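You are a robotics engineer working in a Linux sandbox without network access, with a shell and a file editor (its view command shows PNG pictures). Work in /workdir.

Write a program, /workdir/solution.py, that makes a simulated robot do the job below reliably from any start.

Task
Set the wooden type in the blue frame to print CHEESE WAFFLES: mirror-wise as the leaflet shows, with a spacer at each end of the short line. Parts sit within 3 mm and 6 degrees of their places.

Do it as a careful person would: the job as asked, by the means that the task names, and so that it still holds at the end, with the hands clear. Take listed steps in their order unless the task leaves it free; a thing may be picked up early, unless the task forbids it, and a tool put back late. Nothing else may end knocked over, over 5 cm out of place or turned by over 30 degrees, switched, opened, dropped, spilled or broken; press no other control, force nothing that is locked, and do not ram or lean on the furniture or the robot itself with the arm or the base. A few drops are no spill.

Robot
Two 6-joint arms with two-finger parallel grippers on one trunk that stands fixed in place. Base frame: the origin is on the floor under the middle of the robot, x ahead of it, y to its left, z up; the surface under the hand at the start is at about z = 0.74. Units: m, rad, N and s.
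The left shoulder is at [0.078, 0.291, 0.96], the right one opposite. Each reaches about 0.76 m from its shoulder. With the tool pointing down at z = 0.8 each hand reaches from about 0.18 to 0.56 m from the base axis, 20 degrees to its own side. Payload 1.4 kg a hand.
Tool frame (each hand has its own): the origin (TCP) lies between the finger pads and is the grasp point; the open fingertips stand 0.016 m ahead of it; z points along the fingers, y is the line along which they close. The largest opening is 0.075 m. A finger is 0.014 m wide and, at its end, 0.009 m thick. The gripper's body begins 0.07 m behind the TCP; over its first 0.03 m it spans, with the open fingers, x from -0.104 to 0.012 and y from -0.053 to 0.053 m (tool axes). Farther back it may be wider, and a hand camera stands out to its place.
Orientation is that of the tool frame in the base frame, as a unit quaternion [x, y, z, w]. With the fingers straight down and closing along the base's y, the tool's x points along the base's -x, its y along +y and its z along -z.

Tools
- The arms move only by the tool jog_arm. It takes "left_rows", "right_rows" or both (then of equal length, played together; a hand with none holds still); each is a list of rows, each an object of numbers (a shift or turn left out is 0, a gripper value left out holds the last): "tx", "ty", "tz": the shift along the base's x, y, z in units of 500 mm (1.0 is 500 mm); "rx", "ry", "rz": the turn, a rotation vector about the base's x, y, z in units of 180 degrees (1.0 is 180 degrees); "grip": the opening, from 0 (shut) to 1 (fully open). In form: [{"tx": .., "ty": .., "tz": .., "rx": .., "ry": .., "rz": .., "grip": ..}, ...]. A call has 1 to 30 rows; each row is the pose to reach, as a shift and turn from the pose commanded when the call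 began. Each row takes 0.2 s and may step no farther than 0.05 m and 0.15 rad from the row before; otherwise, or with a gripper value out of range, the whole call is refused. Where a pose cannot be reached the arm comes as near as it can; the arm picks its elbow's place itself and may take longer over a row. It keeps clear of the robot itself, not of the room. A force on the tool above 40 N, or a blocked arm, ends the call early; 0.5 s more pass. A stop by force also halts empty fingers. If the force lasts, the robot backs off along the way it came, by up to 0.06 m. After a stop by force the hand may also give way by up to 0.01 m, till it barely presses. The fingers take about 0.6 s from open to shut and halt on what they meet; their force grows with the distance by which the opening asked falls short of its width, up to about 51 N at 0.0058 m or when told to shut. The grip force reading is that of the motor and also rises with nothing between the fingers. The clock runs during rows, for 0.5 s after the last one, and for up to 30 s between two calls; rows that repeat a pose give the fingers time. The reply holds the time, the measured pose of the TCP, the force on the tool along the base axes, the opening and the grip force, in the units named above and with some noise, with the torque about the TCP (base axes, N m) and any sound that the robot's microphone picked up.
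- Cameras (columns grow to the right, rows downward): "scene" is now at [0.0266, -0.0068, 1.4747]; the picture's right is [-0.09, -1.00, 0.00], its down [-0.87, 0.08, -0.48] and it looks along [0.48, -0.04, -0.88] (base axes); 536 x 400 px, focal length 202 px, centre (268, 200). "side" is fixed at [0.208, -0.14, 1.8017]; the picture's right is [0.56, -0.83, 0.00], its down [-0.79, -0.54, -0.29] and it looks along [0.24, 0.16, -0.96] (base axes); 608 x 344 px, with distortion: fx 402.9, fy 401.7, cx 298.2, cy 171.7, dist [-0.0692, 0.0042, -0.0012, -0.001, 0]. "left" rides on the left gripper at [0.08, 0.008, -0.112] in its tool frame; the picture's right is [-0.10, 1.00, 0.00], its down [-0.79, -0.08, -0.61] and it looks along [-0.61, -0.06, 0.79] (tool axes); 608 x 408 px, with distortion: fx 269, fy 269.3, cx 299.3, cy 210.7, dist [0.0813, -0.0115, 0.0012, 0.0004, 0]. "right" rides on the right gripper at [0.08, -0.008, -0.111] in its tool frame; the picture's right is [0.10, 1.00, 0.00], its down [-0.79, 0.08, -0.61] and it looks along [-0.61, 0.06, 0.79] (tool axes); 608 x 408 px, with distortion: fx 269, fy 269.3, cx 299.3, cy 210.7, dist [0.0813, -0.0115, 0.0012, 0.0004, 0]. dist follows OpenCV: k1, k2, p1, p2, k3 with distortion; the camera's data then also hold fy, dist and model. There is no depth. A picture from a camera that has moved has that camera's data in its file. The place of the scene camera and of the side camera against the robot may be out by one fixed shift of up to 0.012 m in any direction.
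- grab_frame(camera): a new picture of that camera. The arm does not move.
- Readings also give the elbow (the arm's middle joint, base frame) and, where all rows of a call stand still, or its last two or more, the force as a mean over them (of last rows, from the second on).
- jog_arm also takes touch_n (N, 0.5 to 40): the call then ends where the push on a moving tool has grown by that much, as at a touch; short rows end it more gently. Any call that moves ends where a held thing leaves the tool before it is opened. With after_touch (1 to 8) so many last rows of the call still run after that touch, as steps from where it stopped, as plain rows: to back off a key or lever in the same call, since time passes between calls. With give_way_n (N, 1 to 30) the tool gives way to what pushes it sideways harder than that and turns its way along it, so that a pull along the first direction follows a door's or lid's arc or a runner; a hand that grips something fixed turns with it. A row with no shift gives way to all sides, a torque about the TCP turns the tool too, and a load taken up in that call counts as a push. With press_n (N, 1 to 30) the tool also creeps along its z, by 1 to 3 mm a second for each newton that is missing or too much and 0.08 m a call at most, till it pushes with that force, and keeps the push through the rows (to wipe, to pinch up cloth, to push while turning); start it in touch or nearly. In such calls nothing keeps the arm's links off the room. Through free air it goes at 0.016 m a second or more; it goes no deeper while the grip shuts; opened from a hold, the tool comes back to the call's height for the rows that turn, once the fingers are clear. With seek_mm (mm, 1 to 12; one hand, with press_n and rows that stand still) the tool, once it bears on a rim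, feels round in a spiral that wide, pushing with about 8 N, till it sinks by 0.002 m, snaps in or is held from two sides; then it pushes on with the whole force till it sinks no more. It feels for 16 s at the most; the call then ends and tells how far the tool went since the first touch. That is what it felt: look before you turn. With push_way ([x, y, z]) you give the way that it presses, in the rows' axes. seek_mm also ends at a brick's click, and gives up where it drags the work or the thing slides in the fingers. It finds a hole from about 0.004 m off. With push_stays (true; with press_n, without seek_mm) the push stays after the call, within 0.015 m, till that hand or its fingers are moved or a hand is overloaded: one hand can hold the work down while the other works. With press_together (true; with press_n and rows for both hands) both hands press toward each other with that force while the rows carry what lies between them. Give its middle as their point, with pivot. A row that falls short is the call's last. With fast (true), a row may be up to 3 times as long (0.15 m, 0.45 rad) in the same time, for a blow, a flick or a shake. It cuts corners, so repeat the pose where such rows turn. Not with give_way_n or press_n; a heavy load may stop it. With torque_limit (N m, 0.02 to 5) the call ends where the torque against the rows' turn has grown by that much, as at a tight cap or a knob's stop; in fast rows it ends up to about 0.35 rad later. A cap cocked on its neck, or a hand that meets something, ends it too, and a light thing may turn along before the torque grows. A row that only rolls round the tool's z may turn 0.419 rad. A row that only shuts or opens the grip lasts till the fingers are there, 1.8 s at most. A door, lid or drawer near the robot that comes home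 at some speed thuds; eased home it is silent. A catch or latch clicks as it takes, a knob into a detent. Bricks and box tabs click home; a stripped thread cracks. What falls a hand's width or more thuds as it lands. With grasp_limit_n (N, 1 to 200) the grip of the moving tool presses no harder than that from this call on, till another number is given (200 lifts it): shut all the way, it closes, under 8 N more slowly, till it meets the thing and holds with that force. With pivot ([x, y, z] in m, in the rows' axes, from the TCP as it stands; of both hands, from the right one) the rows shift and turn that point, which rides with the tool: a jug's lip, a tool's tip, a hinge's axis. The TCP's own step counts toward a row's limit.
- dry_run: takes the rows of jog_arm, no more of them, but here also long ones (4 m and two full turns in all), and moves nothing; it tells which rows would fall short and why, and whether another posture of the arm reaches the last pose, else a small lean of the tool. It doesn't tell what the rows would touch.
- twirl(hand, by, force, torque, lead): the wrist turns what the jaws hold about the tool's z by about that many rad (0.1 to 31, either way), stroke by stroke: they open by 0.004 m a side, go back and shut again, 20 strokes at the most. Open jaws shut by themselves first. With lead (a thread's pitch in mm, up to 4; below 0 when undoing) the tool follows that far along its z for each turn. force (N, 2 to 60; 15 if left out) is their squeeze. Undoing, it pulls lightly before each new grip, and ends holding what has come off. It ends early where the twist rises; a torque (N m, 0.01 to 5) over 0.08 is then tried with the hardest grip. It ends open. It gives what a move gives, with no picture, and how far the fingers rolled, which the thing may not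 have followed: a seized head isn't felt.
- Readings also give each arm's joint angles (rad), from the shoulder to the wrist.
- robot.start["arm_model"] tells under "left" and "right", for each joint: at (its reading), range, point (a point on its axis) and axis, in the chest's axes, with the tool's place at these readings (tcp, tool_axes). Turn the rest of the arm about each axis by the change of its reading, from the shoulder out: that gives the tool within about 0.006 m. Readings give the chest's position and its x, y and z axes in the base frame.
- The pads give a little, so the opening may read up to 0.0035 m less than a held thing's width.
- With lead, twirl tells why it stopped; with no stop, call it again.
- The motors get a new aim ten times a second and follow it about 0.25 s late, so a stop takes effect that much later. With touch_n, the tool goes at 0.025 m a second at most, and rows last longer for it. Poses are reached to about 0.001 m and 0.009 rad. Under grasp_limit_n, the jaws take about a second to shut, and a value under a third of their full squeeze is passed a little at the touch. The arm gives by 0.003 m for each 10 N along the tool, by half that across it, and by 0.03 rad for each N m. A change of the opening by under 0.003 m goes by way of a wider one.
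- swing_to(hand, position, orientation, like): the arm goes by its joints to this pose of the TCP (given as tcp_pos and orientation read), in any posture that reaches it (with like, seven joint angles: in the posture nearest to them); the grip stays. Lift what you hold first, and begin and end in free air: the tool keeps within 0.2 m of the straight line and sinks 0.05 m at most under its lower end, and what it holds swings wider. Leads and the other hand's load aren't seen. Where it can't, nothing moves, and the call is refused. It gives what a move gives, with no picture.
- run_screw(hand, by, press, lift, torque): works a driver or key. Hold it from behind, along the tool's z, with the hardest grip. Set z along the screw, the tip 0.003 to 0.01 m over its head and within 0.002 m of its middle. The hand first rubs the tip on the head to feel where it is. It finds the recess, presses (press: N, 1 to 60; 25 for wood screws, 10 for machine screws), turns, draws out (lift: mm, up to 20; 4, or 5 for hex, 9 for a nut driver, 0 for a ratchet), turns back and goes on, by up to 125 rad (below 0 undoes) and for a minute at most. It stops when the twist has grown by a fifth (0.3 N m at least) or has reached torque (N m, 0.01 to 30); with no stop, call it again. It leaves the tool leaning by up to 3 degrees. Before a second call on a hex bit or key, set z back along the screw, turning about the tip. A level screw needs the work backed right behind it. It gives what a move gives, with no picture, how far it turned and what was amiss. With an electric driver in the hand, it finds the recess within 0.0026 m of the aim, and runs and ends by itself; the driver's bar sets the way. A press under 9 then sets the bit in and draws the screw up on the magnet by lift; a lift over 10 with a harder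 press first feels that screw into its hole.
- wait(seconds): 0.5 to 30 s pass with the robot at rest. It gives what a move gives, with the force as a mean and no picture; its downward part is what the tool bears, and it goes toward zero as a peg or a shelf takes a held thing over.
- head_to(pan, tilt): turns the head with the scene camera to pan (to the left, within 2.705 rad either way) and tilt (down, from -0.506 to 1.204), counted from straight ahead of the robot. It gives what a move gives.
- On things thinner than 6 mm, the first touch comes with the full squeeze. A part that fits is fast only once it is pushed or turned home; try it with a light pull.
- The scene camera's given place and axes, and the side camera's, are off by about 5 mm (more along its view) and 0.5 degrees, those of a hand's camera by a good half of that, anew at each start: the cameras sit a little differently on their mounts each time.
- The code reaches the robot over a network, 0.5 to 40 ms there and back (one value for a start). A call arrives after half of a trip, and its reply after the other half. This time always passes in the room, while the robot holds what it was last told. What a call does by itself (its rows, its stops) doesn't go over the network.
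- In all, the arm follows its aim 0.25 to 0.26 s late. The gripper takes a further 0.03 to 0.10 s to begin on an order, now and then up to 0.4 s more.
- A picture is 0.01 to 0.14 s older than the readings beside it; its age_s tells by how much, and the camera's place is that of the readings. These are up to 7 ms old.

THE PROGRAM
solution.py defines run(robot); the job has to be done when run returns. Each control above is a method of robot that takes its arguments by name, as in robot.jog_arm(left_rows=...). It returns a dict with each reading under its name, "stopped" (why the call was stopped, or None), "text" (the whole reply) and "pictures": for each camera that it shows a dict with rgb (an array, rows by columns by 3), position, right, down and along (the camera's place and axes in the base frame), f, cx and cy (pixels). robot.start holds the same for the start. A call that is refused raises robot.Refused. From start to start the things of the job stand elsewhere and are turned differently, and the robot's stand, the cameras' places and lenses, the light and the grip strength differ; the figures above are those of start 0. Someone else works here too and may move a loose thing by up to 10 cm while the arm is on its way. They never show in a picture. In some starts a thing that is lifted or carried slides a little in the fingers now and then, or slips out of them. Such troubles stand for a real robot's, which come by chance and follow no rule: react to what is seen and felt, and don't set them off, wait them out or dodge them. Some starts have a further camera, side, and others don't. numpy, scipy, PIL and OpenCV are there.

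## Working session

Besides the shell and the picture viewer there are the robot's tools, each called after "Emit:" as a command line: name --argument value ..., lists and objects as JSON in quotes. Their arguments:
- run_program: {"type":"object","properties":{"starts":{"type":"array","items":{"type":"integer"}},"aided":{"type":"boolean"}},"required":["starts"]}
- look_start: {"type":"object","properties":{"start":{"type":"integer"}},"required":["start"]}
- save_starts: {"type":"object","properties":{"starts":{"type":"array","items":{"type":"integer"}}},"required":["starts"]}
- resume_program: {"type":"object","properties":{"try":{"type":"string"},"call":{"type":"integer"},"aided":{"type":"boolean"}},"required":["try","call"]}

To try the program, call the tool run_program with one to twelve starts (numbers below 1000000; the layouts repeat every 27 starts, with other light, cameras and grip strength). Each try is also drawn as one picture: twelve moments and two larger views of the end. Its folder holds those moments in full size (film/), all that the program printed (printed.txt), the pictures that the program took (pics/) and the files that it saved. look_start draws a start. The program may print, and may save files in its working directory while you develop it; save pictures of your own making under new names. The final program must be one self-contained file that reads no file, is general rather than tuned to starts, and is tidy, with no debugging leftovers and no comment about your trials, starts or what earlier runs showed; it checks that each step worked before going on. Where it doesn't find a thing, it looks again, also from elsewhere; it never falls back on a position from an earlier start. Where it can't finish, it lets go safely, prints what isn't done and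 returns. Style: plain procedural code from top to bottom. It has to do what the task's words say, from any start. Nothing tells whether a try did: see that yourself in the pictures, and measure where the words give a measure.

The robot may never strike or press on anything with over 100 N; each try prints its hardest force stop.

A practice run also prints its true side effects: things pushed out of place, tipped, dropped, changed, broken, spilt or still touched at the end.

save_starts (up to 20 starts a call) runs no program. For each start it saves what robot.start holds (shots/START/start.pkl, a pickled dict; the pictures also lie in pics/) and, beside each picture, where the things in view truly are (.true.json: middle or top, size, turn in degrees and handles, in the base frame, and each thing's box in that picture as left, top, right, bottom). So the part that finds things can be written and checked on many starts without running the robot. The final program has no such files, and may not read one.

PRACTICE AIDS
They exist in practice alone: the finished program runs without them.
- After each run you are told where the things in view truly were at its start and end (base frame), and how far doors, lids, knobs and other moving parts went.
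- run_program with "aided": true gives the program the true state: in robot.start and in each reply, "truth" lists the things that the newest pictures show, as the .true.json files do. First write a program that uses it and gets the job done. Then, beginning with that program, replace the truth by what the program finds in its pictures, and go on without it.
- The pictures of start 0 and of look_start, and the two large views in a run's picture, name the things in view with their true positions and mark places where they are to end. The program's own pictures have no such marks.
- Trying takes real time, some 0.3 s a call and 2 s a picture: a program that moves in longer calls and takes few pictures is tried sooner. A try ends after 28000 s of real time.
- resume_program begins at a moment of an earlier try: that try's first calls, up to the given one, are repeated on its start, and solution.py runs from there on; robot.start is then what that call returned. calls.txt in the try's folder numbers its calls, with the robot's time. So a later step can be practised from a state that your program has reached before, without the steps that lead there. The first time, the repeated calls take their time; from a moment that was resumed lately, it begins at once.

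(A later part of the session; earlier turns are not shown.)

Emit:
run_program --starts '[556,558,561,542,555,545,565,583,585,547,550,540]'

```text
start 556: the program ran to its end; ended at 983 s after 528 calls; force stops 0; side effects: none; picture: runs/029_start556/film.png
truly, at the start (base frame, m): type frame middle [0.322, -0.088, 0.751], turned 30.0 degrees; letter c block middle [0.288, -0.224, 0.752], turned 93.0 degrees; letter h block middle [0.367, -0.284, 0.757], turned -7.0 degrees; letter e block middle [0.311, 0.139, 0.757], turned -130.0 degrees; letter e block middle [0.223, -0.405, 0.752], turned -44.0 degrees; letter s block middle [0.492, -0.214, 0.752], turned 172.0 degrees; letter e block middle [0.331, 0.303, 0.752], turned -45.0 degrees; letter w block middle [0.533, 0.204, 0.752], turned -115.0 degrees; letter a block middle [0.464, -0.042, 0.752], turned 95.0 degrees; letter f block middle [0.413, -0.474, 0.752], turned 154.0 degrees; letter f block middle [0.509, 0.067, 0.752], turned 176.0 degrees; letter l block middle [0.298, -0.496, 0.752], turned -98.0 degrees; letter e block middle [0.487, -0.137, 0.752], turned 14.0 degrees; letter s block middle [0.321, -0.384, 0.757], turned 112.0 degrees; metal spacer middle [0.224, -0.309, 0.75], turned -73.0 degrees; metal spacer middle [0.508, 0.138, 0.75], turned 125.0 degrees
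truly, at the end (base frame, m): type frame middle [0.322, -0.088, 0.751], turned 30.0 degrees; letter c block middle [0.287, -0.139, 0.764], turned -150.0 degrees; letter h block middle [0.306, -0.128, 0.764], turned 30.0 degrees; letter e block middle [0.344, -0.106, 0.764], turned -150.0 degrees; letter e block middle [0.345, -0.043, 0.764], turned -150.0 degrees; letter s block middle [0.364, -0.032, 0.764], turned -150.0 degrees; letter e block middle [0.325, -0.117, 0.764], turned -150.0 degrees; letter w block middle [0.25, -0.098, 0.764], turned -150.0 degrees; letter a block middle [0.269, -0.087, 0.764], turned -150.0 degrees; letter f block middle [0.288, -0.076, 0.764], turned -150.0 degrees; letter f block middle [0.307, -0.065, 0.764], turned -150.0 degrees; letter l block middle [0.327, -0.054, 0.764], turned -150.0 degrees; letter e block middle [0.382, -0.084, 0.764], turned -150.0 degrees; letter s block middle [0.363, -0.095, 0.764], turned -150.0 degrees; metal spacer middle [0.396, -0.075, 0.762], turned 30.0 degrees; metal spacer middle [0.273, -0.148, 0.762], turned -150.0 degrees
Both lines are set.

start 558: the program ran to its end; ended at 1019 s after 559 calls; force stops 0; side effects: none; picture: runs/029_start558/film.png
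truly, at the start (base frame, m): type frame middle [0.338, 0.05, 0.751], turned -90.0 degrees; letter c block middle [0.437, 0.014, 0.752], turned 161.0 degrees; letter h block middle [0.273, -0.349, 0.752], turned -28.0 degrees; letter e block middle [0.504, 0.137, 0.752], turned 60.0 degrees; letter e block middle [0.442, 0.122, 0.752], turned 162.0 degrees; letter s block middle [0.496, -0.083, 0.752], turned -154.0 degrees; letter e block middle [0.343, 0.23, 0.757], turned -23.0 degrees; letter w block middle [0.533, 0.215, 0.752], turned -76.0 degrees; letter a block middle [0.245, 0.099, 0.752], turned -94.0 degrees; letter f block middle [0.238, -0.003, 0.752], turned 178.0 degrees; letter f block middle [0.38, 0.28, 0.757], turned 136.0 degrees; letter l block middle [0.492, -0.146, 0.752], turned -104.0 degrees; letter e block middle [0.308, 0.174, 0.752], turned 70.0 degrees; letter s block middle [0.355, -0.357, 0.752], turned 16.0 degrees; metal spacer middle [0.215, -0.124, 0.75], turned 64.0 degrees; metal spacer middle [0.367, 0.421, 0.75], turned -175.0 degrees
truly, at the end (base frame, m): type frame middle [0.338, 0.05, 0.751], turned -90.0 degrees; letter c block middle [0.365, -0.006, 0.764], turned -90.0 degrees; letter h block middle [0.365, 0.016, 0.764], turned 90.0 degrees; letter e block middle [0.365, 0.038, 0.764], turned -90.0 degrees; letter e block middle [0.311, 0.093, 0.764], turned -90.0 degrees; letter s block middle [0.311, 0.115, 0.764], turned -90.0 degrees; letter e block middle [0.365, 0.06, 0.764], turned -90.0 degrees; letter w block middle [0.311, -0.017, 0.764], turned -90.0 degrees; letter a block middle [0.311, 0.005, 0.764], turned -90.0 degrees; letter f block middle [0.311, 0.049, 0.764], turned -90.0 degrees; letter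 f block middle [0.311, 0.027, 0.764], turned -90.0 degrees; letter l block middle [0.311, 0.071, 0.764], turned -90.0 degrees; letter e block middle [0.365, 0.104, 0.764], turned -90.0 degrees; letter s block middle [0.365, 0.082, 0.764], turned 90.0 degrees; metal spacer middle [0.365, 0.12, 0.762], turned -90.0 degrees; metal spacer middle [0.365, -0.023, 0.762], turned 90.0 degrees
Both lines are set.

start 561: the program ran to its end; ended at 954 s after 532 calls; force stops 0; side effects: none; picture: runs/029_start561/film.png
truly, at the start (base frame, m): type frame middle [0.399, -0.106, 0.751], turned -91.0 degrees; letter c block middle [0.494, 0.005, 0.752], turned 0.0 degrees; letter h block middle [0.574, -0.327, 0.752], turned 157.0 degrees; letter e block middle [0.524, -0.147, 0.752], turned -10.0 degrees; letter e block middle [0.276, -0.088, 0.752], turned -147.0 degrees; letter s block middle [0.523, -0.34, 0.752], turned 177.0 degrees; letter e block middle [0.302, 0.015, 0.752], turned -120.0 degrees; letter w block middle [0.297, 0.295, 0.752], turned -119.0 degrees; letter a block middle [0.33, 0.1, 0.757], turned -1.0 degrees; letter f block middle [0.31, -0.491, 0.752], turned 21.0 degrees; letter f block middle [0.286, 0.242, 0.752], turned -52.0 degrees; letter l block middle [0.442, -0.481, 0.752], turned 73.0 degrees; letter e block middle [0.561, 0.066, 0.752], turned 81.0 degrees; letter s block middle [0.54, -0.217, 0.752], turned 149.0 degrees; metal spacer middle [0.29, -0.132, 0.75], turned -64.0 degrees; metal spacer middle [0.487, 0.284, 0.75], turned -135.0 degrees
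truly, at the end (base frame, m): type frame middle [0.399, -0.106, 0.751], turned -91.0 degrees; letter c block middle [0.425, -0.163, 0.764], turned -91.0 degrees; letter h block middle [0.425, -0.141, 0.764], turned -91.0 degrees; letter e block middle [0.426, -0.053, 0.764], turned -92.0 degrees; letter e block middle [0.426, -0.097, 0.764], turned -92.0 degrees; letter s block middle [0.373, -0.041, 0.764], turned -91.0 degrees; letter e block middle [0.425, -0.119, 0.764], turned -91.0 degrees; letter w block middle [0.371, -0.173, 0.764], turned -91.0 degrees; letter a block middle [0.371, -0.151, 0.764], turned -91.0 degrees; letter f block middle [0.372, -0.107, 0.764], turned -91.0 degrees; letter f block middle [0.372, -0.129, 0.764], turned -91.0 degrees; letter l block middle [0.372, -0.085, 0.764], turned -91.0 degrees; letter e block middle [0.373, -0.063, 0.764], turned -91.0 degrees; letter s block middle [0.426, -0.075, 0.764], turned -92.0 degrees; metal spacer middle [0.424, -0.179, 0.762], turned 89.0 degrees; metal spacer middle [0.427, -0.036, 0.762], turned 88.0 degrees
Both lines are set.

start 542: the program ran to its end; ended at 1066 s after 578 calls; force stops 0; side effects: none; picture: runs/029_start542/film.png
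truly, at the start (base frame, m): type frame middle [0.329, -0.045, 0.751], turned -92.0 degrees; letter c block middle [0.317, -0.439, 0.752], turned -30.0 degrees; letter h block middle [0.441, -0.046, 0.752], turned -69.0 degrees; letter e block middle [0.279, 0.361, 0.752], turned -118.0 degrees; letter e block middle [0.427, -0.313, 0.757], turned 128.0 degrees; letter s block middle [0.226, -0.19, 0.752], turned -37.0 degrees; letter e block middle [0.491, 0.228, 0.752], turned 173.0 degrees; letter w block middle [0.319, 0.169, 0.757], turned -35.0 degrees; letter a block middle [0.484, 0.056, 0.752], turned -154.0 degrees; letter f block middle [0.254, -0.459, 0.752], turned -21.0 degrees; letter f block middle [0.221, -0.039, 0.752], turned 123.0 degrees; letter l block middle [0.434, -0.135, 0.752], turned -127.0 degrees; letter e block middle [0.49, 0.142, 0.752], turned 29.0 degrees; letter s block middle [0.219, -0.257, 0.752], turned -43.0 degrees; metal spacer middle [0.244, -0.137, 0.75], turned 15.0 degrees; metal spacer middle [0.339, 0.332, 0.75], turned -89.0 degrees
truly, at the end (base frame, m): type frame middle [0.329, -0.045, 0.751], turned -92.0 degrees; letter c block middle [0.355, -0.102, 0.764], turned -92.0 degrees; letter h block middle [0.355, -0.08, 0.764], turned 88.0 degrees; letter e block middle [0.304, -0.001, 0.764], turned -92.0 degrees; letter e block middle [0.357, -0.036, 0.764], turned -92.0 degrees; letter s block middle [0.305, 0.021, 0.764], turned -92.0 degrees; letter e block middle [0.358, 0.008, 0.764], turned -92.0 degrees; letter w block middle [0.3, -0.111, 0.764], turned -92.0 degrees; letter a block middle [0.301, -0.089, 0.764], turned -92.0 degrees; letter f block middle [0.302, -0.067, 0.764], turned -92.0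 degrees; letter f block middle [0.303, -0.045, 0.764], turned -92.0 degrees; letter l block middle [0.303, -0.023, 0.764], turned -92.0 degrees; letter e block middle [0.356, -0.058, 0.764], turned -92.0 degrees; letter s block middle [0.357, -0.014, 0.764], turned -92.0 degrees; metal spacer middle [0.359, 0.025, 0.762], turned 88.0 degrees; metal spacer middle [0.354, -0.118, 0.762], turned 88.0 degrees
Both lines are set.

start 555: the program ran to its end; ended at 1139 s after 626 calls; force stops 0; side effects: none; picture: runs/029_start555/film.png
truly, at the start (base frame, m): type frame middle [0.51, -0.112, 0.751], turned -93.0 degrees; letter c block middle [0.48, -0.244, 0.752], turned 20.0 degrees; letter h block middle [0.586, -0.255, 0.752], turned -39.0 degrees; letter e block middle [0.451, 0.137, 0.757], turned -177.0 degrees; letter e block middle [0.461, -0.317, 0.757], turned 32.0 degrees; letter s block middle [0.662, -0.081, 0.752], turned -45.0 degrees; letter e block middle [0.669, -0.16, 0.752], turned 169.0 degrees; letter w block middle [0.491, 0.083, 0.757], turned -66.0 degrees; letter a block middle [0.436, 0.053, 0.757], turned 4.0 degrees; letter f block middle [0.609, -0.158, 0.752], turned -93.0 degrees; letter f block middle [0.376, -0.044, 0.752], turned -154.0 degrees; letter l block middle [0.45, -0.39, 0.757], turned 114.0 degrees; letter e block middle [0.45, 0.227, 0.752], turned 61.0 degrees; letter s block middle [0.708, -0.484, 0.752], turned 176.0 degrees; metal spacer middle [0.403, -0.243, 0.75], turned -107.0 degrees; metal spacer middle [0.55, 0.24, 0.75], turned -83.0 degrees
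truly, at the end (base frame, m): type frame middle [0.51, -0.112, 0.751], turned -93.0 degrees; letter c block middle [0.534, -0.169, 0.764], turned -93.0 degrees; letter h block middle [0.536, -0.147, 0.764], turned 87.0 degrees; letter e block middle [0.538, -0.103, 0.764], turned -93.0 degrees; letter e block middle [0.537, -0.125, 0.764], turned -93.0 degrees; letter s block middle [0.487, -0.046, 0.764], turned -93.0 degrees; letter e block middle [0.486, -0.068, 0.764], turned -93.0 degrees; letter w block middle [0.48, -0.178, 0.764], turned -93.0 degrees; letter a block middle [0.481, -0.156, 0.764], turned -93.0 degrees; letter f block middle [0.484, -0.112, 0.764], turned -93.0 degrees; letter f block middle [0.483, -0.134, 0.764], turned -93.0 degrees; letter l block middle [0.485, -0.09, 0.764], turned -93.0 degrees; letter e block middle [0.54, -0.059, 0.764], turned -94.0 degrees; letter s block middle [0.539, -0.081, 0.764], turned -94.0 degrees; metal spacer middle [0.534, -0.186, 0.762], turned -93.0 degrees; metal spacer middle [0.541, -0.043, 0.762], turned -95.0 degrees
Both lines are set.

start 545: the program ran to its end; ended at 955 s after 519 calls; force stops 0; side effects: none; picture: runs/029_start545/film.png
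truly, at the start (base frame, m): type frame middle [0.317, 0.001, 0.751], turned -55.0 degrees; letter c block middle [0.497, -0.07, 0.752], turned 66.0 degrees; letter h block middle [0.505, -0.156, 0.752], turned 1.0 degrees; letter e block middle [0.494, 0.088, 0.752], turned -8.0 degrees; letter e block middle [0.217, -0.256, 0.752], turned -97.0 degrees; letter s block middle [0.314, -0.261, 0.757], turned -168.0 degrees; letter e block middle [0.469, 0.028, 0.752], turned -174.0 degrees; letter w block middle [0.212, 0.205, 0.752], turned 10.0 degrees; letter a block middle [0.477, 0.216, 0.752], turned 85.0 degrees; letter f block middle [0.401, -0.262, 0.757], turned -142.0 degrees; letter f block middle [0.357, 0.388, 0.752], turned -66.0 degrees; letter l block middle [0.353, -0.175, 0.757], turned -68.0 degrees; letter e block middle [0.248, 0.364, 0.752], turned 157.0 degrees; letter s block middle [0.523, -0.289, 0.752], turned -152.0 degrees; metal spacer middle [0.279, -0.19, 0.755], turned 35.0 degrees; metal spacer middle [0.512, 0.36, 0.75], turned 129.0 degrees
truly, at the end (base frame, m): type frame middle [0.317, 0.001, 0.751], turned -55.0 degrees; letter c block middle [0.371, -0.03, 0.764], turned -56.0 degrees; letter h block middle [0.358, -0.012, 0.764], turned -56.0 degrees; letter e block middle [0.346, 0.006, 0.764], turned -56.0 degrees; letter e block middle [0.271, 0.021, 0.764], turned -55.0 degrees; letter s block middle [0.321, 0.043, 0.764], turned -56.0 degrees; letter e block middle [0.333, 0.024, 0.764], turned -56.0 degrees; letter w block middle [0.333, -0.07, 0.764], turned -55.0 degrees; letter a block middle [0.321, -0.051, 0.764], turned -55.0 degrees; letter f block middle [0.296, -0.015, 0.764], turned -55.0 degrees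; letter f block middle [0.308, -0.033, 0.764], turned -55.0 degrees; letter l block middle [0.283, 0.003, 0.764], turned -55.0 degrees; letter e block middle [0.308, 0.061, 0.764], turned -56.0 degrees; letter s block middle [0.258, 0.039, 0.764], turned -55.0 degrees; metal spacer middle [0.299, 0.074, 0.762], turned -57.0 degrees; metal spacer middle [0.38, -0.044, 0.762], turned 125.0 degrees
Both lines are set.

start 565: the program ran to its end; ended at 1117 s after 600 calls; force stops 0; side effects: none; picture: runs/029_start565/film.png
truly, at the start (base frame, m): type frame middle [0.338, -0.15, 0.751], turned -90.0 degrees; letter c block middle [0.59, -0.366, 0.752], turned -114.0 degrees; letter h block middle [0.219, -0.227, 0.752], turned 169.0 degrees; letter e block middle [0.519, 0.15, 0.752], turned -179.0 degrees; letter e block middle [0.36, -0.383, 0.757], turned -145.0 degrees; letter s block middle [0.274, -0.273, 0.752], turned -75.0 degrees; letter e block middle [0.524, 0.094, 0.752], turned 113.0 degrees; letter w block middle [0.305, 0.259, 0.752], turned 46.0 degrees; letter a block middle [0.454, -0.091, 0.752], turned -31.0 degrees; letter f block middle [0.577, -0.418, 0.752], turned 166.0 degrees; letter f block middle [0.444, -0.234, 0.752], turned -135.0 degrees; letter l block middle [0.22, -0.082, 0.752], turned -155.0 degrees; letter e block middle [0.238, -0.033, 0.752], turned -74.0 degrees; letter s block middle [0.496, -0.261, 0.752], turned -79.0 degrees; metal spacer middle [0.228, -0.273, 0.75], turned -39.0 degrees; metal spacer middle [0.52, 0.044, 0.75], turned 142.0 degrees
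truly, at the end (base frame, m): type frame middle [0.338, -0.15, 0.751], turned -90.0 degrees; letter c block middle [0.365, -0.206, 0.764], turned -90.0 degrees; letter h block middle [0.365, -0.184, 0.764], turned -90.0 degrees; letter e block middle [0.365, -0.14, 0.764], turned -90.0 degrees; letter e block middle [0.365, -0.162, 0.764], turned -90.0 degrees; letter s block middle [0.311, -0.085, 0.764], turned 90.0 degrees; letter e block middle [0.365, -0.096, 0.764], turned -90.0 degrees; letter w block middle [0.311, -0.217, 0.764], turned -90.0 degrees; letter a block middle [0.311, -0.195, 0.764], turned -90.0 degrees; letter f block middle [0.311, -0.151, 0.764], turned -90.0 degrees; letter f block middle [0.311, -0.173, 0.764], turned -90.0 degrees; letter l block middle [0.311, -0.129, 0.764], turned -90.0 degrees; letter e block middle [0.311, -0.107, 0.764], turned -90.0 degrees; letter s block middle [0.365, -0.118, 0.764], turned 90.0 degrees; metal spacer middle [0.365, -0.079, 0.762], turned -90.0 degrees; metal spacer middle [0.365, -0.223, 0.762], turned 90.0 degrees
Both lines are set.

start 583: the program ran to its end; ended at 956 s after 522 calls; force stops 0; side effects: none; picture: runs/029_start583/film.png
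truly, at the start (base frame, m): type frame middle [0.322, -0.088, 0.751], turned 30.0 degrees; letter c block middle [0.288, -0.224, 0.752], turned 93.0 degrees; letter h block middle [0.367, -0.285, 0.757], turned -7.0 degrees; letter e block middle [0.311, 0.139, 0.757], turned -130.0 degrees; letter e block middle [0.223, -0.405, 0.752], turned -44.0 degrees; letter s block middle [0.492, -0.214, 0.752], turned 172.0 degrees; letter e block middle [0.331, 0.303, 0.752], turned -45.0 degrees; letter w block middle [0.533, 0.204, 0.752], turned -115.0 degrees; letter a block middle [0.464, -0.042, 0.752], turned 95.0 degrees; letter f block middle [0.413, -0.475, 0.752], turned 154.0 degrees; letter f block middle [0.509, 0.067, 0.752], turned 176.0 degrees; letter l block middle [0.298, -0.496, 0.752], turned -98.0 degrees; letter e block middle [0.486, -0.138, 0.752], turned 14.0 degrees; letter s block middle [0.321, -0.384, 0.757], turned 112.0 degrees; metal spacer middle [0.224, -0.309, 0.75], turned -73.0 degrees; metal spacer middle [0.508, 0.138, 0.75], turned 125.0 degrees
truly, at the end (base frame, m): type frame middle [0.322, -0.088, 0.751], turned 30.0 degrees; letter c block middle [0.287, -0.14, 0.764], turned -150.0 degrees; letter h block middle [0.306, -0.128, 0.764], turned 30.0 degrees; letter e block middle [0.344, -0.106, 0.764], turned -150.0 degrees; letter e block middle [0.345, -0.043, 0.764], turned -150.0 degrees; letter s block middle [0.364, -0.032, 0.764], turned -150.0 degrees; letter e block middle [0.325, -0.118, 0.764], turned -150.0 degrees; letter w block middle [0.25, -0.098, 0.764], turned -150.0 degrees; letter a block middle [0.269, -0.087, 0.764], turned -150.0 degrees; letter f block middle [0.288, -0.077, 0.764], turned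 -150.0 degrees; letter f block middle [0.307, -0.065, 0.764], turned -150.0 degrees; letter l block middle [0.326, -0.054, 0.764], turned -150.0 degrees; letter e block middle [0.382, -0.084, 0.764], turned -150.0 degrees; letter s block middle [0.363, -0.095, 0.764], turned -150.0 degrees; metal spacer middle [0.397, -0.076, 0.762], turned 30.0 degrees; metal spacer middle [0.273, -0.148, 0.762], turned -150.0 degrees
Both lines are set.

start 585: the program ran to its end; ended at 1019 s after 572 calls; force stops 0; side effects: none; picture: runs/029_start585/film.png
truly, at the start (base frame, m): type frame middle [0.338, 0.05, 0.751], turned -90.0 degrees; letter c block middle [0.437, 0.014, 0.752], turned 161.0 degrees; letter h block middle [0.273, -0.349, 0.752], turned -28.0 degrees; letter e block middle [0.504, 0.137, 0.752], turned 60.0 degrees; letter e block middle [0.442, 0.123, 0.752], turned 162.0 degrees; letter s block middle [0.496, -0.083, 0.752], turned -154.0 degrees; letter e block middle [0.343, 0.23, 0.757], turned -23.0 degrees; letter w block middle [0.533, 0.216, 0.752], turned -76.0 degrees; letter a block middle [0.245, 0.099, 0.752], turned -94.0 degrees; letter f block middle [0.238, -0.002, 0.752], turned 178.0 degrees; letter f block middle [0.38, 0.28, 0.757], turned 136.0 degrees; letter l block middle [0.492, -0.146, 0.752], turned -104.0 degrees; letter e block middle [0.308, 0.174, 0.752], turned 70.0 degrees; letter s block middle [0.355, -0.357, 0.752], turned 16.0 degrees; metal spacer middle [0.215, -0.124, 0.75], turned 64.0 degrees; metal spacer middle [0.367, 0.422, 0.75], turned -175.0 degrees
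truly, at the end (base frame, m): type frame middle [0.338, 0.05, 0.751], turned -90.0 degrees; letter c block middle [0.365, -0.006, 0.764], turned -90.0 degrees; letter h block middle [0.365, 0.016, 0.764], turned 90.0 degrees; letter e block middle [0.365, 0.038, 0.764], turned -90.0 degrees; letter e block middle [0.311, 0.093, 0.764], turned -90.0 degrees; letter s block middle [0.311, 0.115, 0.764], turned -90.0 degrees; letter e block middle [0.365, 0.104, 0.764], turned -90.0 degrees; letter w block middle [0.311, -0.017, 0.764], turned -90.0 degrees; letter a block middle [0.311, 0.005, 0.764], turned -90.0 degrees; letter f block middle [0.311, 0.049, 0.764], turned -90.0 degrees; letter f block middle [0.311, 0.027, 0.764], turned -90.0 degrees; letter l block middle [0.311, 0.071, 0.764], turned -90.0 degrees; letter e block middle [0.365, 0.06, 0.764], turned -90.0 degrees; letter s block middle [0.365, 0.082, 0.764], turned 90.0 degrees; metal spacer middle [0.365, 0.121, 0.762], turned -90.0 degrees; metal spacer middle [0.365, -0.023, 0.762], turned 90.0 degrees
Both lines are set.

start 547: the program ran to its end; ended at 977 s after 531 calls; force stops 0; side effects: none; picture: runs/029_start547/film.png
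truly, at the start (base frame, m): type frame middle [0.384, -0.079, 0.751], turned -90.0 degrees; letter c block middle [0.373, -0.301, 0.757], turned -173.0 degrees; letter h block middle [0.492, -0.15, 0.752], turned 165.0 degrees; letter e block middle [0.543, -0.012, 0.752], turned 98.0 degrees; letter e block middle [0.317, -0.474, 0.752], turned 119.0 degrees; letter s block middle [0.529, -0.284, 0.752], turned 68.0 degrees; letter e block middle [0.332, 0.329, 0.752], turned 106.0 degrees; letter w block middle [0.414, 0.268, 0.752], turned -106.0 degrees; letter a block middle [0.539, 0.044, 0.752], turned 93.0 degrees; letter f block middle [0.491, -0.087, 0.752], turned -152.0 degrees; letter f block middle [0.278, 0.093, 0.752], turned -92.0 degrees; letter l block middle [0.597, -0.305, 0.752], turned -72.0 degrees; letter e block middle [0.543, 0.175, 0.752], turned 119.0 degrees; letter s block middle [0.415, -0.494, 0.752], turned -42.0 degrees; metal spacer middle [0.292, -0.166, 0.75], turned 158.0 degrees; metal spacer middle [0.537, 0.242, 0.75], turned -140.0 degrees
truly, at the end (base frame, m): type frame middle [0.384, -0.079, 0.751], turned -90.0 degrees; letter c block middle [0.411, -0.135, 0.764], turned -90.0 degrees; letter h block middle [0.411, -0.113, 0.764], turned -90.0 degrees; letter e block middle [0.357, -0.036, 0.764], turned -90.0 degrees; letter e block middle [0.411, -0.091, 0.764], turned -90.0 degrees; letter s block middle [0.357, -0.014, 0.764], turned 90.0 degrees; letter e block middle [0.411, -0.069, 0.764], turned -91.0 degrees; letter w block middle [0.357, -0.146, 0.764], turned -90.0 degrees; letter a block middle [0.357, -0.124, 0.764], turned -90.0 degrees; letter f block middle [0.357, -0.102, 0.764], turned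 -90.0 degrees; letter f block middle [0.357, -0.08, 0.764], turned -90.0 degrees; letter l block middle [0.357, -0.058, 0.764], turned -90.0 degrees; letter e block middle [0.411, -0.025, 0.764], turned -91.0 degrees; letter s block middle [0.411, -0.047, 0.764], turned 89.0 degrees; metal spacer middle [0.411, -0.008, 0.762], turned 89.0 degrees; metal spacer middle [0.411, -0.152, 0.762], turned -90.0 degrees
Both lines are set.

start 550: the program ran to its end; ended at 1166 s after 669 calls; force stops 0; side effects: none; picture: runs/029_start550/film.png
truly, at the start (base frame, m): type frame middle [0.447, -0.089, 0.751], turned -97.0 degrees; letter c block middle [0.59, -0.493, 0.752], turned 120.0 degrees; letter h block middle [0.359, -0.466, 0.752], turned 157.0 degrees; letter e block middle [0.549, -0.181, 0.752], turned -177.0 degrees; letter e block middle [0.559, -0.028, 0.752], turned 169.0 degrees; letter s block middle [0.445, -0.373, 0.757], turned 143.0 degrees; letter e block middle [0.407, 0.274, 0.752], turned 160.0 degrees; letter w block middle [0.702, 0.023, 0.752], turned 117.0 degrees; letter a block middle [0.622, 0.098, 0.752], turned -68.0 degrees; letter f block middle [0.591, -0.251, 0.752], turned -30.0 degrees; letter f block middle [0.34, 0.011, 0.752], turned 149.0 degrees; letter l block middle [0.434, -0.285, 0.757], turned 134.0 degrees; letter e block middle [0.416, 0.147, 0.757], turned -163.0 degrees; letter s block middle [0.586, -0.101, 0.752], turned 114.0 degrees; metal spacer middle [0.331, -0.153, 0.75], turned 77.0 degrees; metal spacer middle [0.469, 0.133, 0.755], turned -5.0 degrees
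truly, at the end (base frame, m): type frame middle [0.447, -0.089, 0.751], turned -97.0 degrees; letter c block middle [0.467, -0.147, 0.764], turned -97.0 degrees; letter h block middle [0.47, -0.126, 0.764], turned -97.0 degrees; letter e block middle [0.472, -0.104, 0.764], turned -97.0 degrees; letter e block middle [0.426, -0.043, 0.764], turned -97.0 degrees; letter s block middle [0.478, -0.06, 0.764], turned -97.0 degrees; letter e block middle [0.48, -0.038, 0.764], turned -97.0 degrees; letter w block middle [0.413, -0.152, 0.764], turned -97.0 degrees; letter a block middle [0.415, -0.13, 0.764], turned -97.0 degrees; letter f block middle [0.418, -0.108, 0.764], turned -97.0 degrees; letter f block middle [0.42, -0.087, 0.764], turned -97.0 degrees; letter l block middle [0.423, -0.065, 0.764], turned -97.0 degrees; letter e block middle [0.475, -0.082, 0.764], turned -97.0 degrees; letter s block middle [0.428, -0.021, 0.764], turned -97.0 degrees; metal spacer middle [0.465, -0.164, 0.762], turned 83.0 degrees; metal spacer middle [0.482, -0.021, 0.762], turned -96.0 degrees
Both lines are set.

start 540: the program ran to its end; ended at 959 s after 509 calls; force stops 0; side effects: none; picture: runs/029_start540/film.png
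truly, at the start (base frame, m): type frame middle [0.381, -0.034, 0.751], turned 95.0 degrees; letter c block middle [0.538, -0.233, 0.752], turned 70.0 degrees; letter h block middle [0.544, -0.376, 0.752], turned -35.0 degrees; letter e block middle [0.28, 0.204, 0.752], turned 179.0 degrees; letter e block middle [0.375, -0.266, 0.757], turned 109.0 degrees; letter s block middle [0.487, -0.135, 0.752], turned -71.0 degrees; letter e block middle [0.577, 0.172, 0.752], turned -176.0 degrees; letter w block middle [0.281, 0.0, 0.752], turned 74.0 degrees; letter a block middle [0.507, 0.03, 0.752], turned -62.0 degrees; letter f block middle [0.326, -0.249, 0.757], turned -84.0 degrees; letter f block middle [0.322, 0.31, 0.752], turned 3.0 degrees; letter l block middle [0.543, -0.168, 0.752], turned -62.0 degrees; letter e block middle [0.598, 0.232, 0.752], turned 172.0 degrees; letter s block middle [0.499, -0.026, 0.752], turned -162.0 degrees; metal spacer middle [0.288, -0.083, 0.75], turned -156.0 degrees; metal spacer middle [0.319, 0.147, 0.755], turned -3.0 degrees
truly, at the end (base frame, m): type frame middle [0.381, -0.034, 0.751], turned 95.0 degrees; letter c block middle [0.412, -0.087, 0.764], turned -85.0 degrees; letter h block middle [0.41, -0.065, 0.764], turned 95.0 degrees; letter e block middle [0.35, 0.006, 0.764], turned -85.0 degrees; letter e block middle [0.409, -0.044, 0.764], turned -85.0 degrees; letter s block middle [0.404, 0.0, 0.764], turned 95.0 degrees; letter e block middle [0.407, -0.022, 0.764], turned -85.0 degrees; letter w block middle [0.36, -0.103, 0.764], turned -85.0 degrees; letter a block middle [0.358, -0.081, 0.764], turned -85.0 degrees; letter f block middle [0.356, -0.059, 0.764], turned -85.0 degrees;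 letter f block middle [0.354, -0.037, 0.764], turned -85.0 degrees; letter l block middle [0.352, -0.015, 0.764], turned -85.0 degrees; letter e block middle [0.403, 0.022, 0.764], turned -85.0 degrees; letter s block middle [0.348, 0.028, 0.764], turned -85.0 degrees; metal spacer middle [0.414, -0.104, 0.762], turned -85.0 degrees; metal spacer middle [0.401, 0.039, 0.762], turned -85.0 degrees
Both lines are set.
```

```bash
cd /workdir; cp -r src src_029; for d in runs/029_*; do echo "== $d"; awk '/PLAN/{p=($4=="_")} p' $d/notes.txt | grep -E "PLAN|feel|FLOOR|gripped|held|NOT IN|BADGRIP|blocked|REOPEN|TROUBLE|in place" | grep -v "in place [A-Z]" | sed -E 's/^\[[0-9]+ [0-9]+s\] +//; s/ +/ /g' | awk '/^PLAN/{printf "\n%s %s %s %s |", $3,$4,$6,$7; next} /^in place/{next} {gsub(/\[ /,"["); printf " %s %s %s %s %s;", $1,$2,$3,$4,$5}'; echo; done
```

```text
== runs/029_start540

left True [-24. 0.] | feel 0.0 0.5357  ; FLOOR 4.7 [0.5 -1.5 -9.8; gripped 26.7 [1.6 -2.7 2.; held 0.89 [2.9 0. -1.1;
left True [0. 0.] | feel 1.314 1.0575  ; gripped 26.7 [2. -0.2 0.7; held 0.53 [-2.6 -0.1 1.8;
== runs/029_start542

left True [-16. 0.] | feel 0.0 0.6359  ; FLOOR -0.1 [1.8 0.9 -10.4; gripped 26.8 [0.1 1.1 0.5; held 0.85 [1.7 -0.4 -3.1;
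right False [0. 0.] | feel 0.6757 2.4466  ; gripped 9.8 [0.8 0.9 0.1;
right True [0. 0.] | feel 0.0 1.0575  ; FLOOR 1.9 [-0.3 -0.3 -6.3; gripped 27.0 [-0.6 -0.2 -0.4; held 0.91 [-0.8 0.2 -1.3;
== runs/029_start545

left True [-8. 0.] | feel 0.0 1.2387  ; FLOOR 2.8 [1.1 0. -7.4; gripped 26.8 [0.6 0.5 0.4; held 0.75 [3.4 -0.2 -3.;
right False [-11. 0.] | feel 0.5667 0.4367  ; gripped 9.7 [0.5 0.9 -0.4;
left True [0. 0.] | feel 0.0 2.4325  ; FLOOR 3.5 [1.1 -0.6 -7.9; gripped 26.7 [-0.5 -0.4 -1.5; held 0.64 [-0.9 0.1 -1.2;
== runs/029_start547

left False [-11. 0.] | feel 0.0 0.8339  ; FLOOR 1.8 [-0.6 0.4 -6.5; gripped 26.9 [0.9 -0.2 0.6;
right True [0. 0.] | feel 0.95 1.0575  ; gripped 27.0 [0.9 1.1 -1.3; held 0.85 [-1.4 -0.5 -3.7;
right False [-11. 0.] | feel 0.2346 0.8339  ; FLOOR 2.7 [2.9 1.2 -7.4; gripped 9.7 [0.2 1.1 -0.3;
right True [0. 0.] | feel 0.0 1.0575  ; FLOOR 2.7 [0.3 -0. -7.; gripped 26.9 [-0.5 -0.1 0.3; held 0.9 [-1.1 0.1 -0.9;
== runs/029_start550

right True [0. 0.] | feel 0.0 2.4325  ; FLOOR 3.8 [1.6 0.9 -8.3; gripped 26.7 [0. 0.2 -0.2; held 0.76 [-3.3 0.4 -5.9;
left True [-24. 0.] | feel 0.0 0.2441  ; FLOOR 0.4 [2.3 -1.3 -11.; gripped 26.7 [-0.4 -0.2 -0.5; held 0.83 [-1.7 0.1 -0.5;
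== runs/029_start555

right True [0. 0.] | feel 0.0 2.4325  ; FLOOR 0.4 [2.9 -0.4 -10.5; gripped 26.7 [0.6 -0.7 -0.3; held 0.56 [-3.2 -0.1 -2.2;
left False [0. 0.] | feel 0.0 2.4929  ; FLOOR 1.7 [-0.6 0.2 -6.2; gripped 27.0 [-0.4 -0.1 0.5;
right True [-24. 0.] | feel 0.0 0.3381  ; FLOOR 6.0 [1.1 0.5 -11.; gripped 26.8 [0.3 0.8 -0.1; held 0.88 [-2.5 -0.4 -0.7;
== runs/029_start556

left False [-11. 0.] |
left False [-32. 0.] |
left False [-45. 0.] | feel 0.0 2.414  ; gripped 26.8 [-0.9 -0.9 -2.1;
right True [17. 0.] | feel 2.3898 2.7364  ; gripped 26.8 [0.5 1.2 -1.4; held 0.91 [-0.5 0. -1.8;
right True [0. 0.] | feel 2.2 2.4325  ; gripped 26.6 [4.4 -1.4 -3.5; held 0.87 [-0. -0.3 0.5;
== runs/029_start558

left True [0. 0.] | feel 0.0 2.4325  ; FLOOR 2.2 [0.5 0.2 -6.5; gripped 26.6 [0.4 0.4 0.5; held 0.49 [-1.7 -0.3 3.1;
right False [-39. 14.] | feel 0.0 1.4353  ; gripped 9.8 [1.8 1.2 -0.4;
left True [-16. 0.] | feel 0.0 0.3442  ; FLOOR 5.4 [0.2 -0.1 -10.2; gripped 27.0 [0.8 -0.9 0.8; held 0.7 [1.1 -0.2 -0.7;
== runs/029_start561

right True [0. 0.] | feel 0.0 2.4325  ; FLOOR 2.4 [2. 0.8 -7.; gripped 27.0 [-1.7 -0.8 -0.1; held 0.81 [-3.3 0.3 -5.6;
left True [-8. 0.] | feel 0.0 1.2387  ; FLOOR -1.7 [3.9 0. -8.6; gripped 26.5 [1.8 0.1 -0.1; held 0.82 [-0.7 0.1 1.2;
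== runs/029_start565

left False [-23. 0.] | feel 0.0 0.5452  ; FLOOR -2.1 [-0.2 -0.4 -8.4; gripped 26.8 [0.1 0.9 -0.1;
right True [0. 0.] | feel 0.0 1.0575  ; FLOOR 5.0 [0.1 0.4 -9.4; gripped 26.8 [0.1 -0.2 0.1; held 0.82 [3.5 -0.2 -3.7;
right False [0. 9.] | feel 0.3383 2.6475  ; FLOOR 12.8 [3.7 0.3 -9.9; blocked [2.6 -0. -4.3 2.1; gripped 9.8 [1.1 0.1 0.5;
right True [0. 0.] | feel 0.0 1.0575  ; FLOOR 2.2 [0.1 -0.2 -6.5; gripped 27.0 [-0.5 0.1 -0.5; held 0.85 [-0.2 0.3 -0.8;
== runs/029_start583

left False [-11. 0.] | feel 0.0 0.8339  ; FLOOR -0.4 [0.2 -0.4 -9.8; gripped 26.9 [0.6 -0.7 0.8;
right True [17. 0.] | feel 1.6751 2.3318  ; gripped 26.6 [0.6 1.1 -0.6; held 0.9 [-1.3 0.2 -0.3;
right True [0. 0.] | feel 2.6264 2.4325  ; gripped 26.7 [3.6 -1.1 -4.7; held 0.67 [0.8 0.1 1.1;
== runs/029_start585

left True [0. 0.] | feel 0.0 2.4325  ; FLOOR 2.3 [0.4 0.5 -6.7; gripped 0.0 [0.9 0.4 0.5; BADGRIP    ;
left True [-16. 0.] |
left True [0. 0.] | feel 0.0 2.4325  ; FLOOR 1.9 [-1. -0.3 -6.2; gripped 26.9 [-1.1 -0.1 -1.9; held 0.76 [1. 0.4 -1.1;
right False [-39. 14.] | feel 0.0 1.3214  ; gripped 9.9 [2.5 1.6 -0.7;
left True [-16. 0.] | feel 0.0 0.3442  ; FLOOR 4.7 [2.9 -2.5 -9.5; gripped 27.0 [1.2 -1.3 0.7; held 0.78 [-1.3 0.2 0.6;
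```

View /workdir/runs/029_start556/film.png

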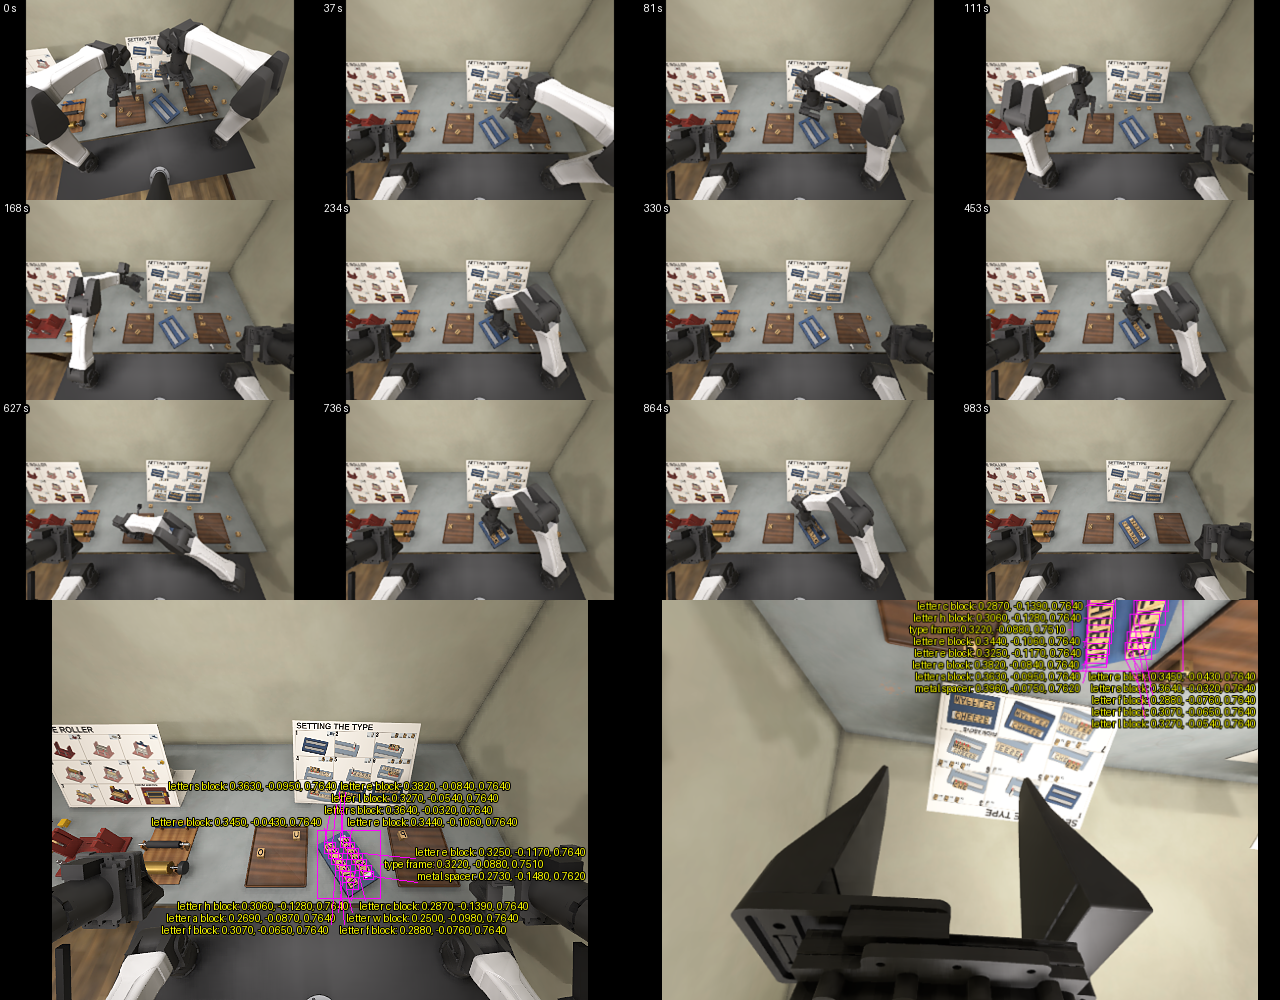

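```bash
cd /workdir; sed -n 6,48p runs/029_start585/notes.txt | cut -c1-150; cat > exp/z41.py <<'EOF'
import re,glob,sys,numpy as np
np.set_printoptions(precision=1,suppress=True,linewidth=200)
R=[]
for d in sorted(sum([glob.glob(f'../runs/{r}_*') for r in sys.argv[1:]],[])):
    cur=None
    for l in open(d+'/notes.txt'):
        m=re.match(r'\[(\d+) (\d+)s\] +(.*)',l)
        if not m: continue
        c,t=int(m[1]),m[3]; v=lambda s:np.array(re.findall(r'\[([^\]]*)\]',s)[0].split(),float)
        if t.startswith('PLAN'): w=t.split(); cur=dict(run=d[8:],kind=w[1],arm=w[2],direct=w[3]=='True',pitch=v(t)[0],low=[],edge=[],floor=np.nan); R.append(cur)
        elif cur is None: continue
        elif t.startswith('low'): cur['low'].append(-v(t)[2])
        elif t.startswith('FLOOR'): cur['floor']=float(t.split()[1]); cur['low'].append(-v(t)[2])
        elif t.startswith('gripped'): cur['g']=v(t)[2]
        elif t.startswith('held') and '[' in t: cur['held']=v(t)[2]
        elif t.startswith('edge'): cur['edge'].append(float(t.split()[3]))
if __name__=='__main__':
  for r in R:
    if r['kind']=='_' and 'g' in r: print(r['run'],r['arm'][0],r['pitch'],'low',np.array(r['low']),'floor',r['floor'],'deeper',r['g'],'held',r.get('held'),'edge z',np.array(r['edge']))
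  B=[r for r in R if r['kind']!='_' and len(r['edge'])==7]
  print('blocks',np.percentile([r['edge'] for r in B],(5,50,95),axis=0),np.percentile([r['held'] for r in B if 'held' in r],(5,50,95)))
EOF
cd exp; python3 z41.py 029
```

```text
[72 126s] PLAN _ left True 0.3923 [0. 0.] 0.0 [0.3796 0.4159]
[74 129s]   pinpoint 0.85 [  3.   2.  -3. -40.]
[76 132s]   pinpoint 0.87 [ -1.  -1.  -3. -40.]
[76 132s]   feel 0.0 2.4325
[77 136s]    settle [ 0.6 -0.4 -0.5 -5.4 -1.1 -1. ]
[78 137s]    settle [-0.3  0.3 -0.   1.5 -1.8  1.4]
[79 138s]    low [-0.4  0.3 -0.6  0.7  0.7  1.4]
[80 139s]    low [ 0.4  0.5 -1.2  1.7 -2.3  1.4]
[81 140s]   FLOOR 2.3 [ 0.4  0.5 -6.7  1.7 -2.3  1.4]
[83 143s]    settle [  2.7   1.    3.    5.8 -14.5  -0.6]
[84 144s]    settle [ 1.3  0.6  0.7  3.4 -7.3 -0.6]
[87 149s]   gripped 0.0 [ 0.9  0.4  0.5  3.  -6.2 -0.6]
[87 149s] BADGRIP
[93 155s] PLAN _ left True 0.546 [-16.   0.] 0.196 [0.3824 0.4177]
[95 157s]   pinpoint 0.28 [-10. -13.  -3.  -0.]
[95 157s] not seen _ [0.3824 0.4177 0.735 ]
[101 170s] map _0.85 O0.93 F0.91
[101 170s] PLAN _ left True 0.0 [0. 0.] 0.0 [0.4674 0.4232]
[103 173s]   pinpoint 0.84 [ 1.  0. -3. 40.]
[105 175s]   pinpoint 0.84 [  -1.   -1.   -3. -120.]
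[105 175s]   feel 0.0 2.4325
[106 178s]    settle [-1.1 -0.  -1.6 -4.8 -3.3  1. ]
[107 180s]    settle [-2.2 -1.4 -2.8 -1.3  7.4  4.4]
[108 181s]    settle [-1.4 -0.5 -1.2 -1.   6.4  1. ]
[109 182s]    low [-0.2 -0.1 -0.7 -0.1  3.5  1. ]
[110 183s]    low [-0.6 -0.2 -0.8 -0.   3.3 -1. ]
[111 184s]   FLOOR 1.9 [-1.  -0.3 -6.2 -0.6  5.2 -1. ]
[113 187s]    settle [ 0.8  0.5  2.7  2.8 -6.6 -1. ]
[114 188s]    settle [-1.1 -0.1 -1.9 -0.2  3.7 -1. ]
[117 192s]   gripped 26.9 [-1.1 -0.1 -1.9 -0.2  3.7 -1. ]
[121 198s]   held 0.76 [  1.    0.4  -1.1   6.2 -29.5  32.5]
[121 198s]   frame [ 1.1 -0.6 -0.  -3.5 -0.6  0. ]
[122 201s]    edge -8.7 -3.3 2.1
[123 204s]    edge -5.5 -3.2 -6.3
[124 205s]    edge -6.3 0.4 -7.1
[125 210s]    edge -7.2 1.5 -8.7
[126 211s]    edge -5.7 -0.3 -9.5
[127 214s]    edge 1.1 0.3 -9.1
[128 216s]    edge -0.1 -0.3 -9.3
[132 220s]   in place _ 0.9 -0.4 0.0
[132 220s] PLAN C right True 0.196 [-16.   0.] 0.196 [0.4412 0.0077]
[135 228s]   pinpoint 0.94 [ 4. -3. -4. 74.]
[136 230s]    settle [  3.3   0.5   2.7   3.2 -11.   -0.7]
029_start540 l -24.0 low [-1.2  4.3  9.8] floor 4.7 deeper 2.0 held -1.1 edge z [ 5.2 -7.8 -7.5 -8.9 -9.9 -8.3 -9.4]
029_start540 l 0.0 low [] floor nan deeper 0.7 held 1.8 edge z [  7.2  -8.1  -8.3 -10.7 -10.5 -10.6 -10.5]
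029_start542 l -16.0 low [ 0.1  0.5  5.5 10.4] floor -0.1 deeper 0.5 held -3.1 edge z [  6.4  -8.   -7.9  -9.6 -10.5  -9.2 -10.5]
029_start542 r 0.0 low [] floor nan deeper 0.1 held None edge z []
029_start542 r 0.0 low [0.8 1.3 6.3] floor 1.9 deeper -0.4 held -1.3 edge z [ -0.6  -7.1  -8.4  -8.4 -10.3 -10.3  -9.9]
029_start545 l -8.0 low [-1.3  2.8  7.4] floor 2.8 deeper 0.4 held -3.0 edge z [ 4.  -6.  -5.8 -8.7 -9.9 -9.  -9. ]
029_start545 r -11.0 low [] floor nan deeper -0.4 held None edge z []
029_start545 l 0.0 low [-1.8  2.8  7.9] floor 3.5 deeper -1.5 held -1.2 edge z [  5.6  -7.9  -8.4  -8.8 -10.1  -9.6  -9.6]
029_start547 l -11.0 low [-3.3  1.   6.5] floor 1.8 deeper 0.6 held None edge z []
029_start547 r 0.0 low [] floor nan deeper -1.3 held -3.7 edge z [  6.5  -9.9  -9.4 -12.3 -12.5 -11.2 -12.2]
029_start547 r -11.0 low [-0.9  2.7  7.4] floor 2.7 deeper -0.3 held None edge z []
029_start547 r 0.0 low [0.  2.1 7. ] floor 2.7 deeper 0.3 held -0.9 edge z [ -2.3  -8.   -8.7 -11.1 -11.3 -11.  -11.3]
029_start550 r 0.0 low [-2.1  2.9  8.3] floor 3.8 deeper -0.2 held -5.9 edge z [ 3.5 -5.5 -6.3 -7.5 -7.8 -7.1 -7.7]
029_start550 l -24.0 low [-0.2  0.8  5.9 11. ] floor 0.4 deeper -0.5 held -0.5 edge z [ 9.  -8.  -8.6 -8.9 -9.1 -7.4 -8.7]
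029_start555 r 0.0 low [-1.3  0.8  5.6 10.5] floor 0.4 deeper -0.3 held -2.2 edge z [  6.4  -7.5  -8.5 -10.2 -11.1 -10.2 -11.2]
029_start555 l 0.0 low [0.3 1.5 6.2] floor 1.7 deeper 0.5 held None edge z []
029_start555 r -24.0 low [ 0.4  5.9 11. ] floor 6.0 deeper -0.1 held -0.7 edge z [  1.2  -9.5  -7.8 -11.3 -12.  -11.9 -12.3]
029_start556 l -45.0 low [] floor nan deeper -2.1 held None edge z []
029_start556 r 17.0 low [] floor nan deeper -1.4 held -1.8 edge z [  5.3  -9.5  -9.6 -11.9 -12.4 -11.4 -11.9]
029_start556 r 0.0 low [] floor nan deeper -3.5 held 0.5 edge z [ -0.8  -9.9 -10.2 -12.8 -13.3 -13.1 -13.3]
029_start558 l 0.0 low [-0.1  1.2  6.5] floor 2.2 deeper 0.5 held 3.1 edge z [  4.5  -6.5  -7.1  -9.4 -10.   -8.9  -9. ]
029_start558 r -39.0 low [] floor nan deeper -0.4 held None edge z []
029_start558 l -16.0 low [ 1.9  4.9 10.2] floor 5.4 deeper 0.8 held -0.7 edge z [ 8.2 -7.5 -4.8 -9.1 -9.6 -8.8 -9.6]
029_start561 r 0.0 low [-0.1  2.4  7. ] floor 2.4 deeper -0.1 held -5.6 edge z [  4.4  -7.7  -7.1 -10.5 -10.8 -10.  -10.8]
029_start561 l -8.0 low [-1.8 -1.6  4.   8.6] floor -1.7 deeper -0.1 held 1.2 edge z [ 10.   -8.   -7.8 -10.8 -12.3  -9.7 -11.5]
029_start565 l -23.0 low [-1.7  0.6  4.3  8.4] floor -2.1 deeper -0.1 held None edge z []
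029_start565 r 0.0 low [-0.3  4.3  9.4] floor 5.0 deeper 0.1 held -3.7 edge z [ 8.9 -8.3 -6.4 -9.1 -9.3 -9.  -9.3]
029_start565 r 0.0 low [9.9] floor 12.8 deeper 0.5 held None edge z []
029_start565 r 0.0 low [0.  1.  6.5] floor 2.2 deeper -0.5 held -0.8 edge z [ 1.8 -6.7 -7.  -8.  -8.9 -8.6 -8.8]
029_start583 l -11.0 low [-0.4  2.   5.2  9.8] floor -0.4 deeper 0.8 held None edge z []
029_start583 r 17.0 low [] floor nan deeper -0.6 held -0.3 edge z [  5.2  -9.7 -10.1 -12.  -12.4 -10.6 -11.9]
029_start583 r 0.0 low [] floor nan deeper -4.7 held 1.1 edge z [ -3.5  -9.8 -11.2 -13.5 -13.5 -13.3 -13.7]
029_start585 l 0.0 low [0.6 1.2 6.7] floor 2.3 deeper 0.5 held None edge z []
029_start585 l 0.0 low [0.7 0.8 6.2] floor 1.9 deeper -1.9 held -1.1 edge z [ 2.1 -6.3 -7.1 -8.7 -9.5 -9.1 -9.3]
029_start585 r -39.0 low [] floor nan deeper -0.7 held None edge z []
029_start585 l -16.0 low [-1.   4.   9.5] floor 4.7 deeper 0.7 held 0.6 edge z [  6.9  -7.7  -8.2  -9.8 -10.1 -10.  -10.9]
blocks [[  0.5 -10.1 -10.6 -12.7 -13.1 -12.5 -12.8]
 [  4.5  -8.6  -8.7 -10.7 -11.1 -10.4 -10.9]
 [  7.9  -6.1  -6.1  -8.1  -8.4  -6.6  -8. ]] [-4.5 -1.5  0.6]
```

```bash
cd /workdir; cat exp/evs.sh; bash exp/evs.sh 029
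```

```text
#!/bin/bash
for r in /workdir/runs/$1_*; do echo "$(basename $r): $(grep -E 'BADGRIP|NOT IN|TROUBLE|DROPPED|TAKE OUT|tamped|not seen|blocked|STOPPED|REFUSED|SHORT|frame None' $r/notes.txt | sed -E 's/^\[([0-9]+) [0-9]+s\] +/\1:/; s/\[.*//; s/\(row.*//' | tr '\n' ';' | cut -c1-420)"; done
029_start540: 
029_start542: 
029_start545: 103:not seen C ;
029_start547: 
029_start550: 277:blocked ;344:blocked ;357:blocked ;370:blocked ;383:blocked ;384:BADGRIP;391:not seen W ;592:blocked ;
029_start555: 563:blocked ;570:blocked ;573:blocked ;580:blocked ;581:BADGRIP;
029_start556: 74:not seen _ ;76:not seen _ ;
029_start558: 109:BADGRIP;117:not seen C ;
029_start561: 268:NOT IN;458:blocked ;515:NOT IN;
029_start565: 348:blocked ;
029_start583: 125:BADGRIP;133:not seen C ;
029_start585: 87:BADGRIP;95:not seen _ ;
```

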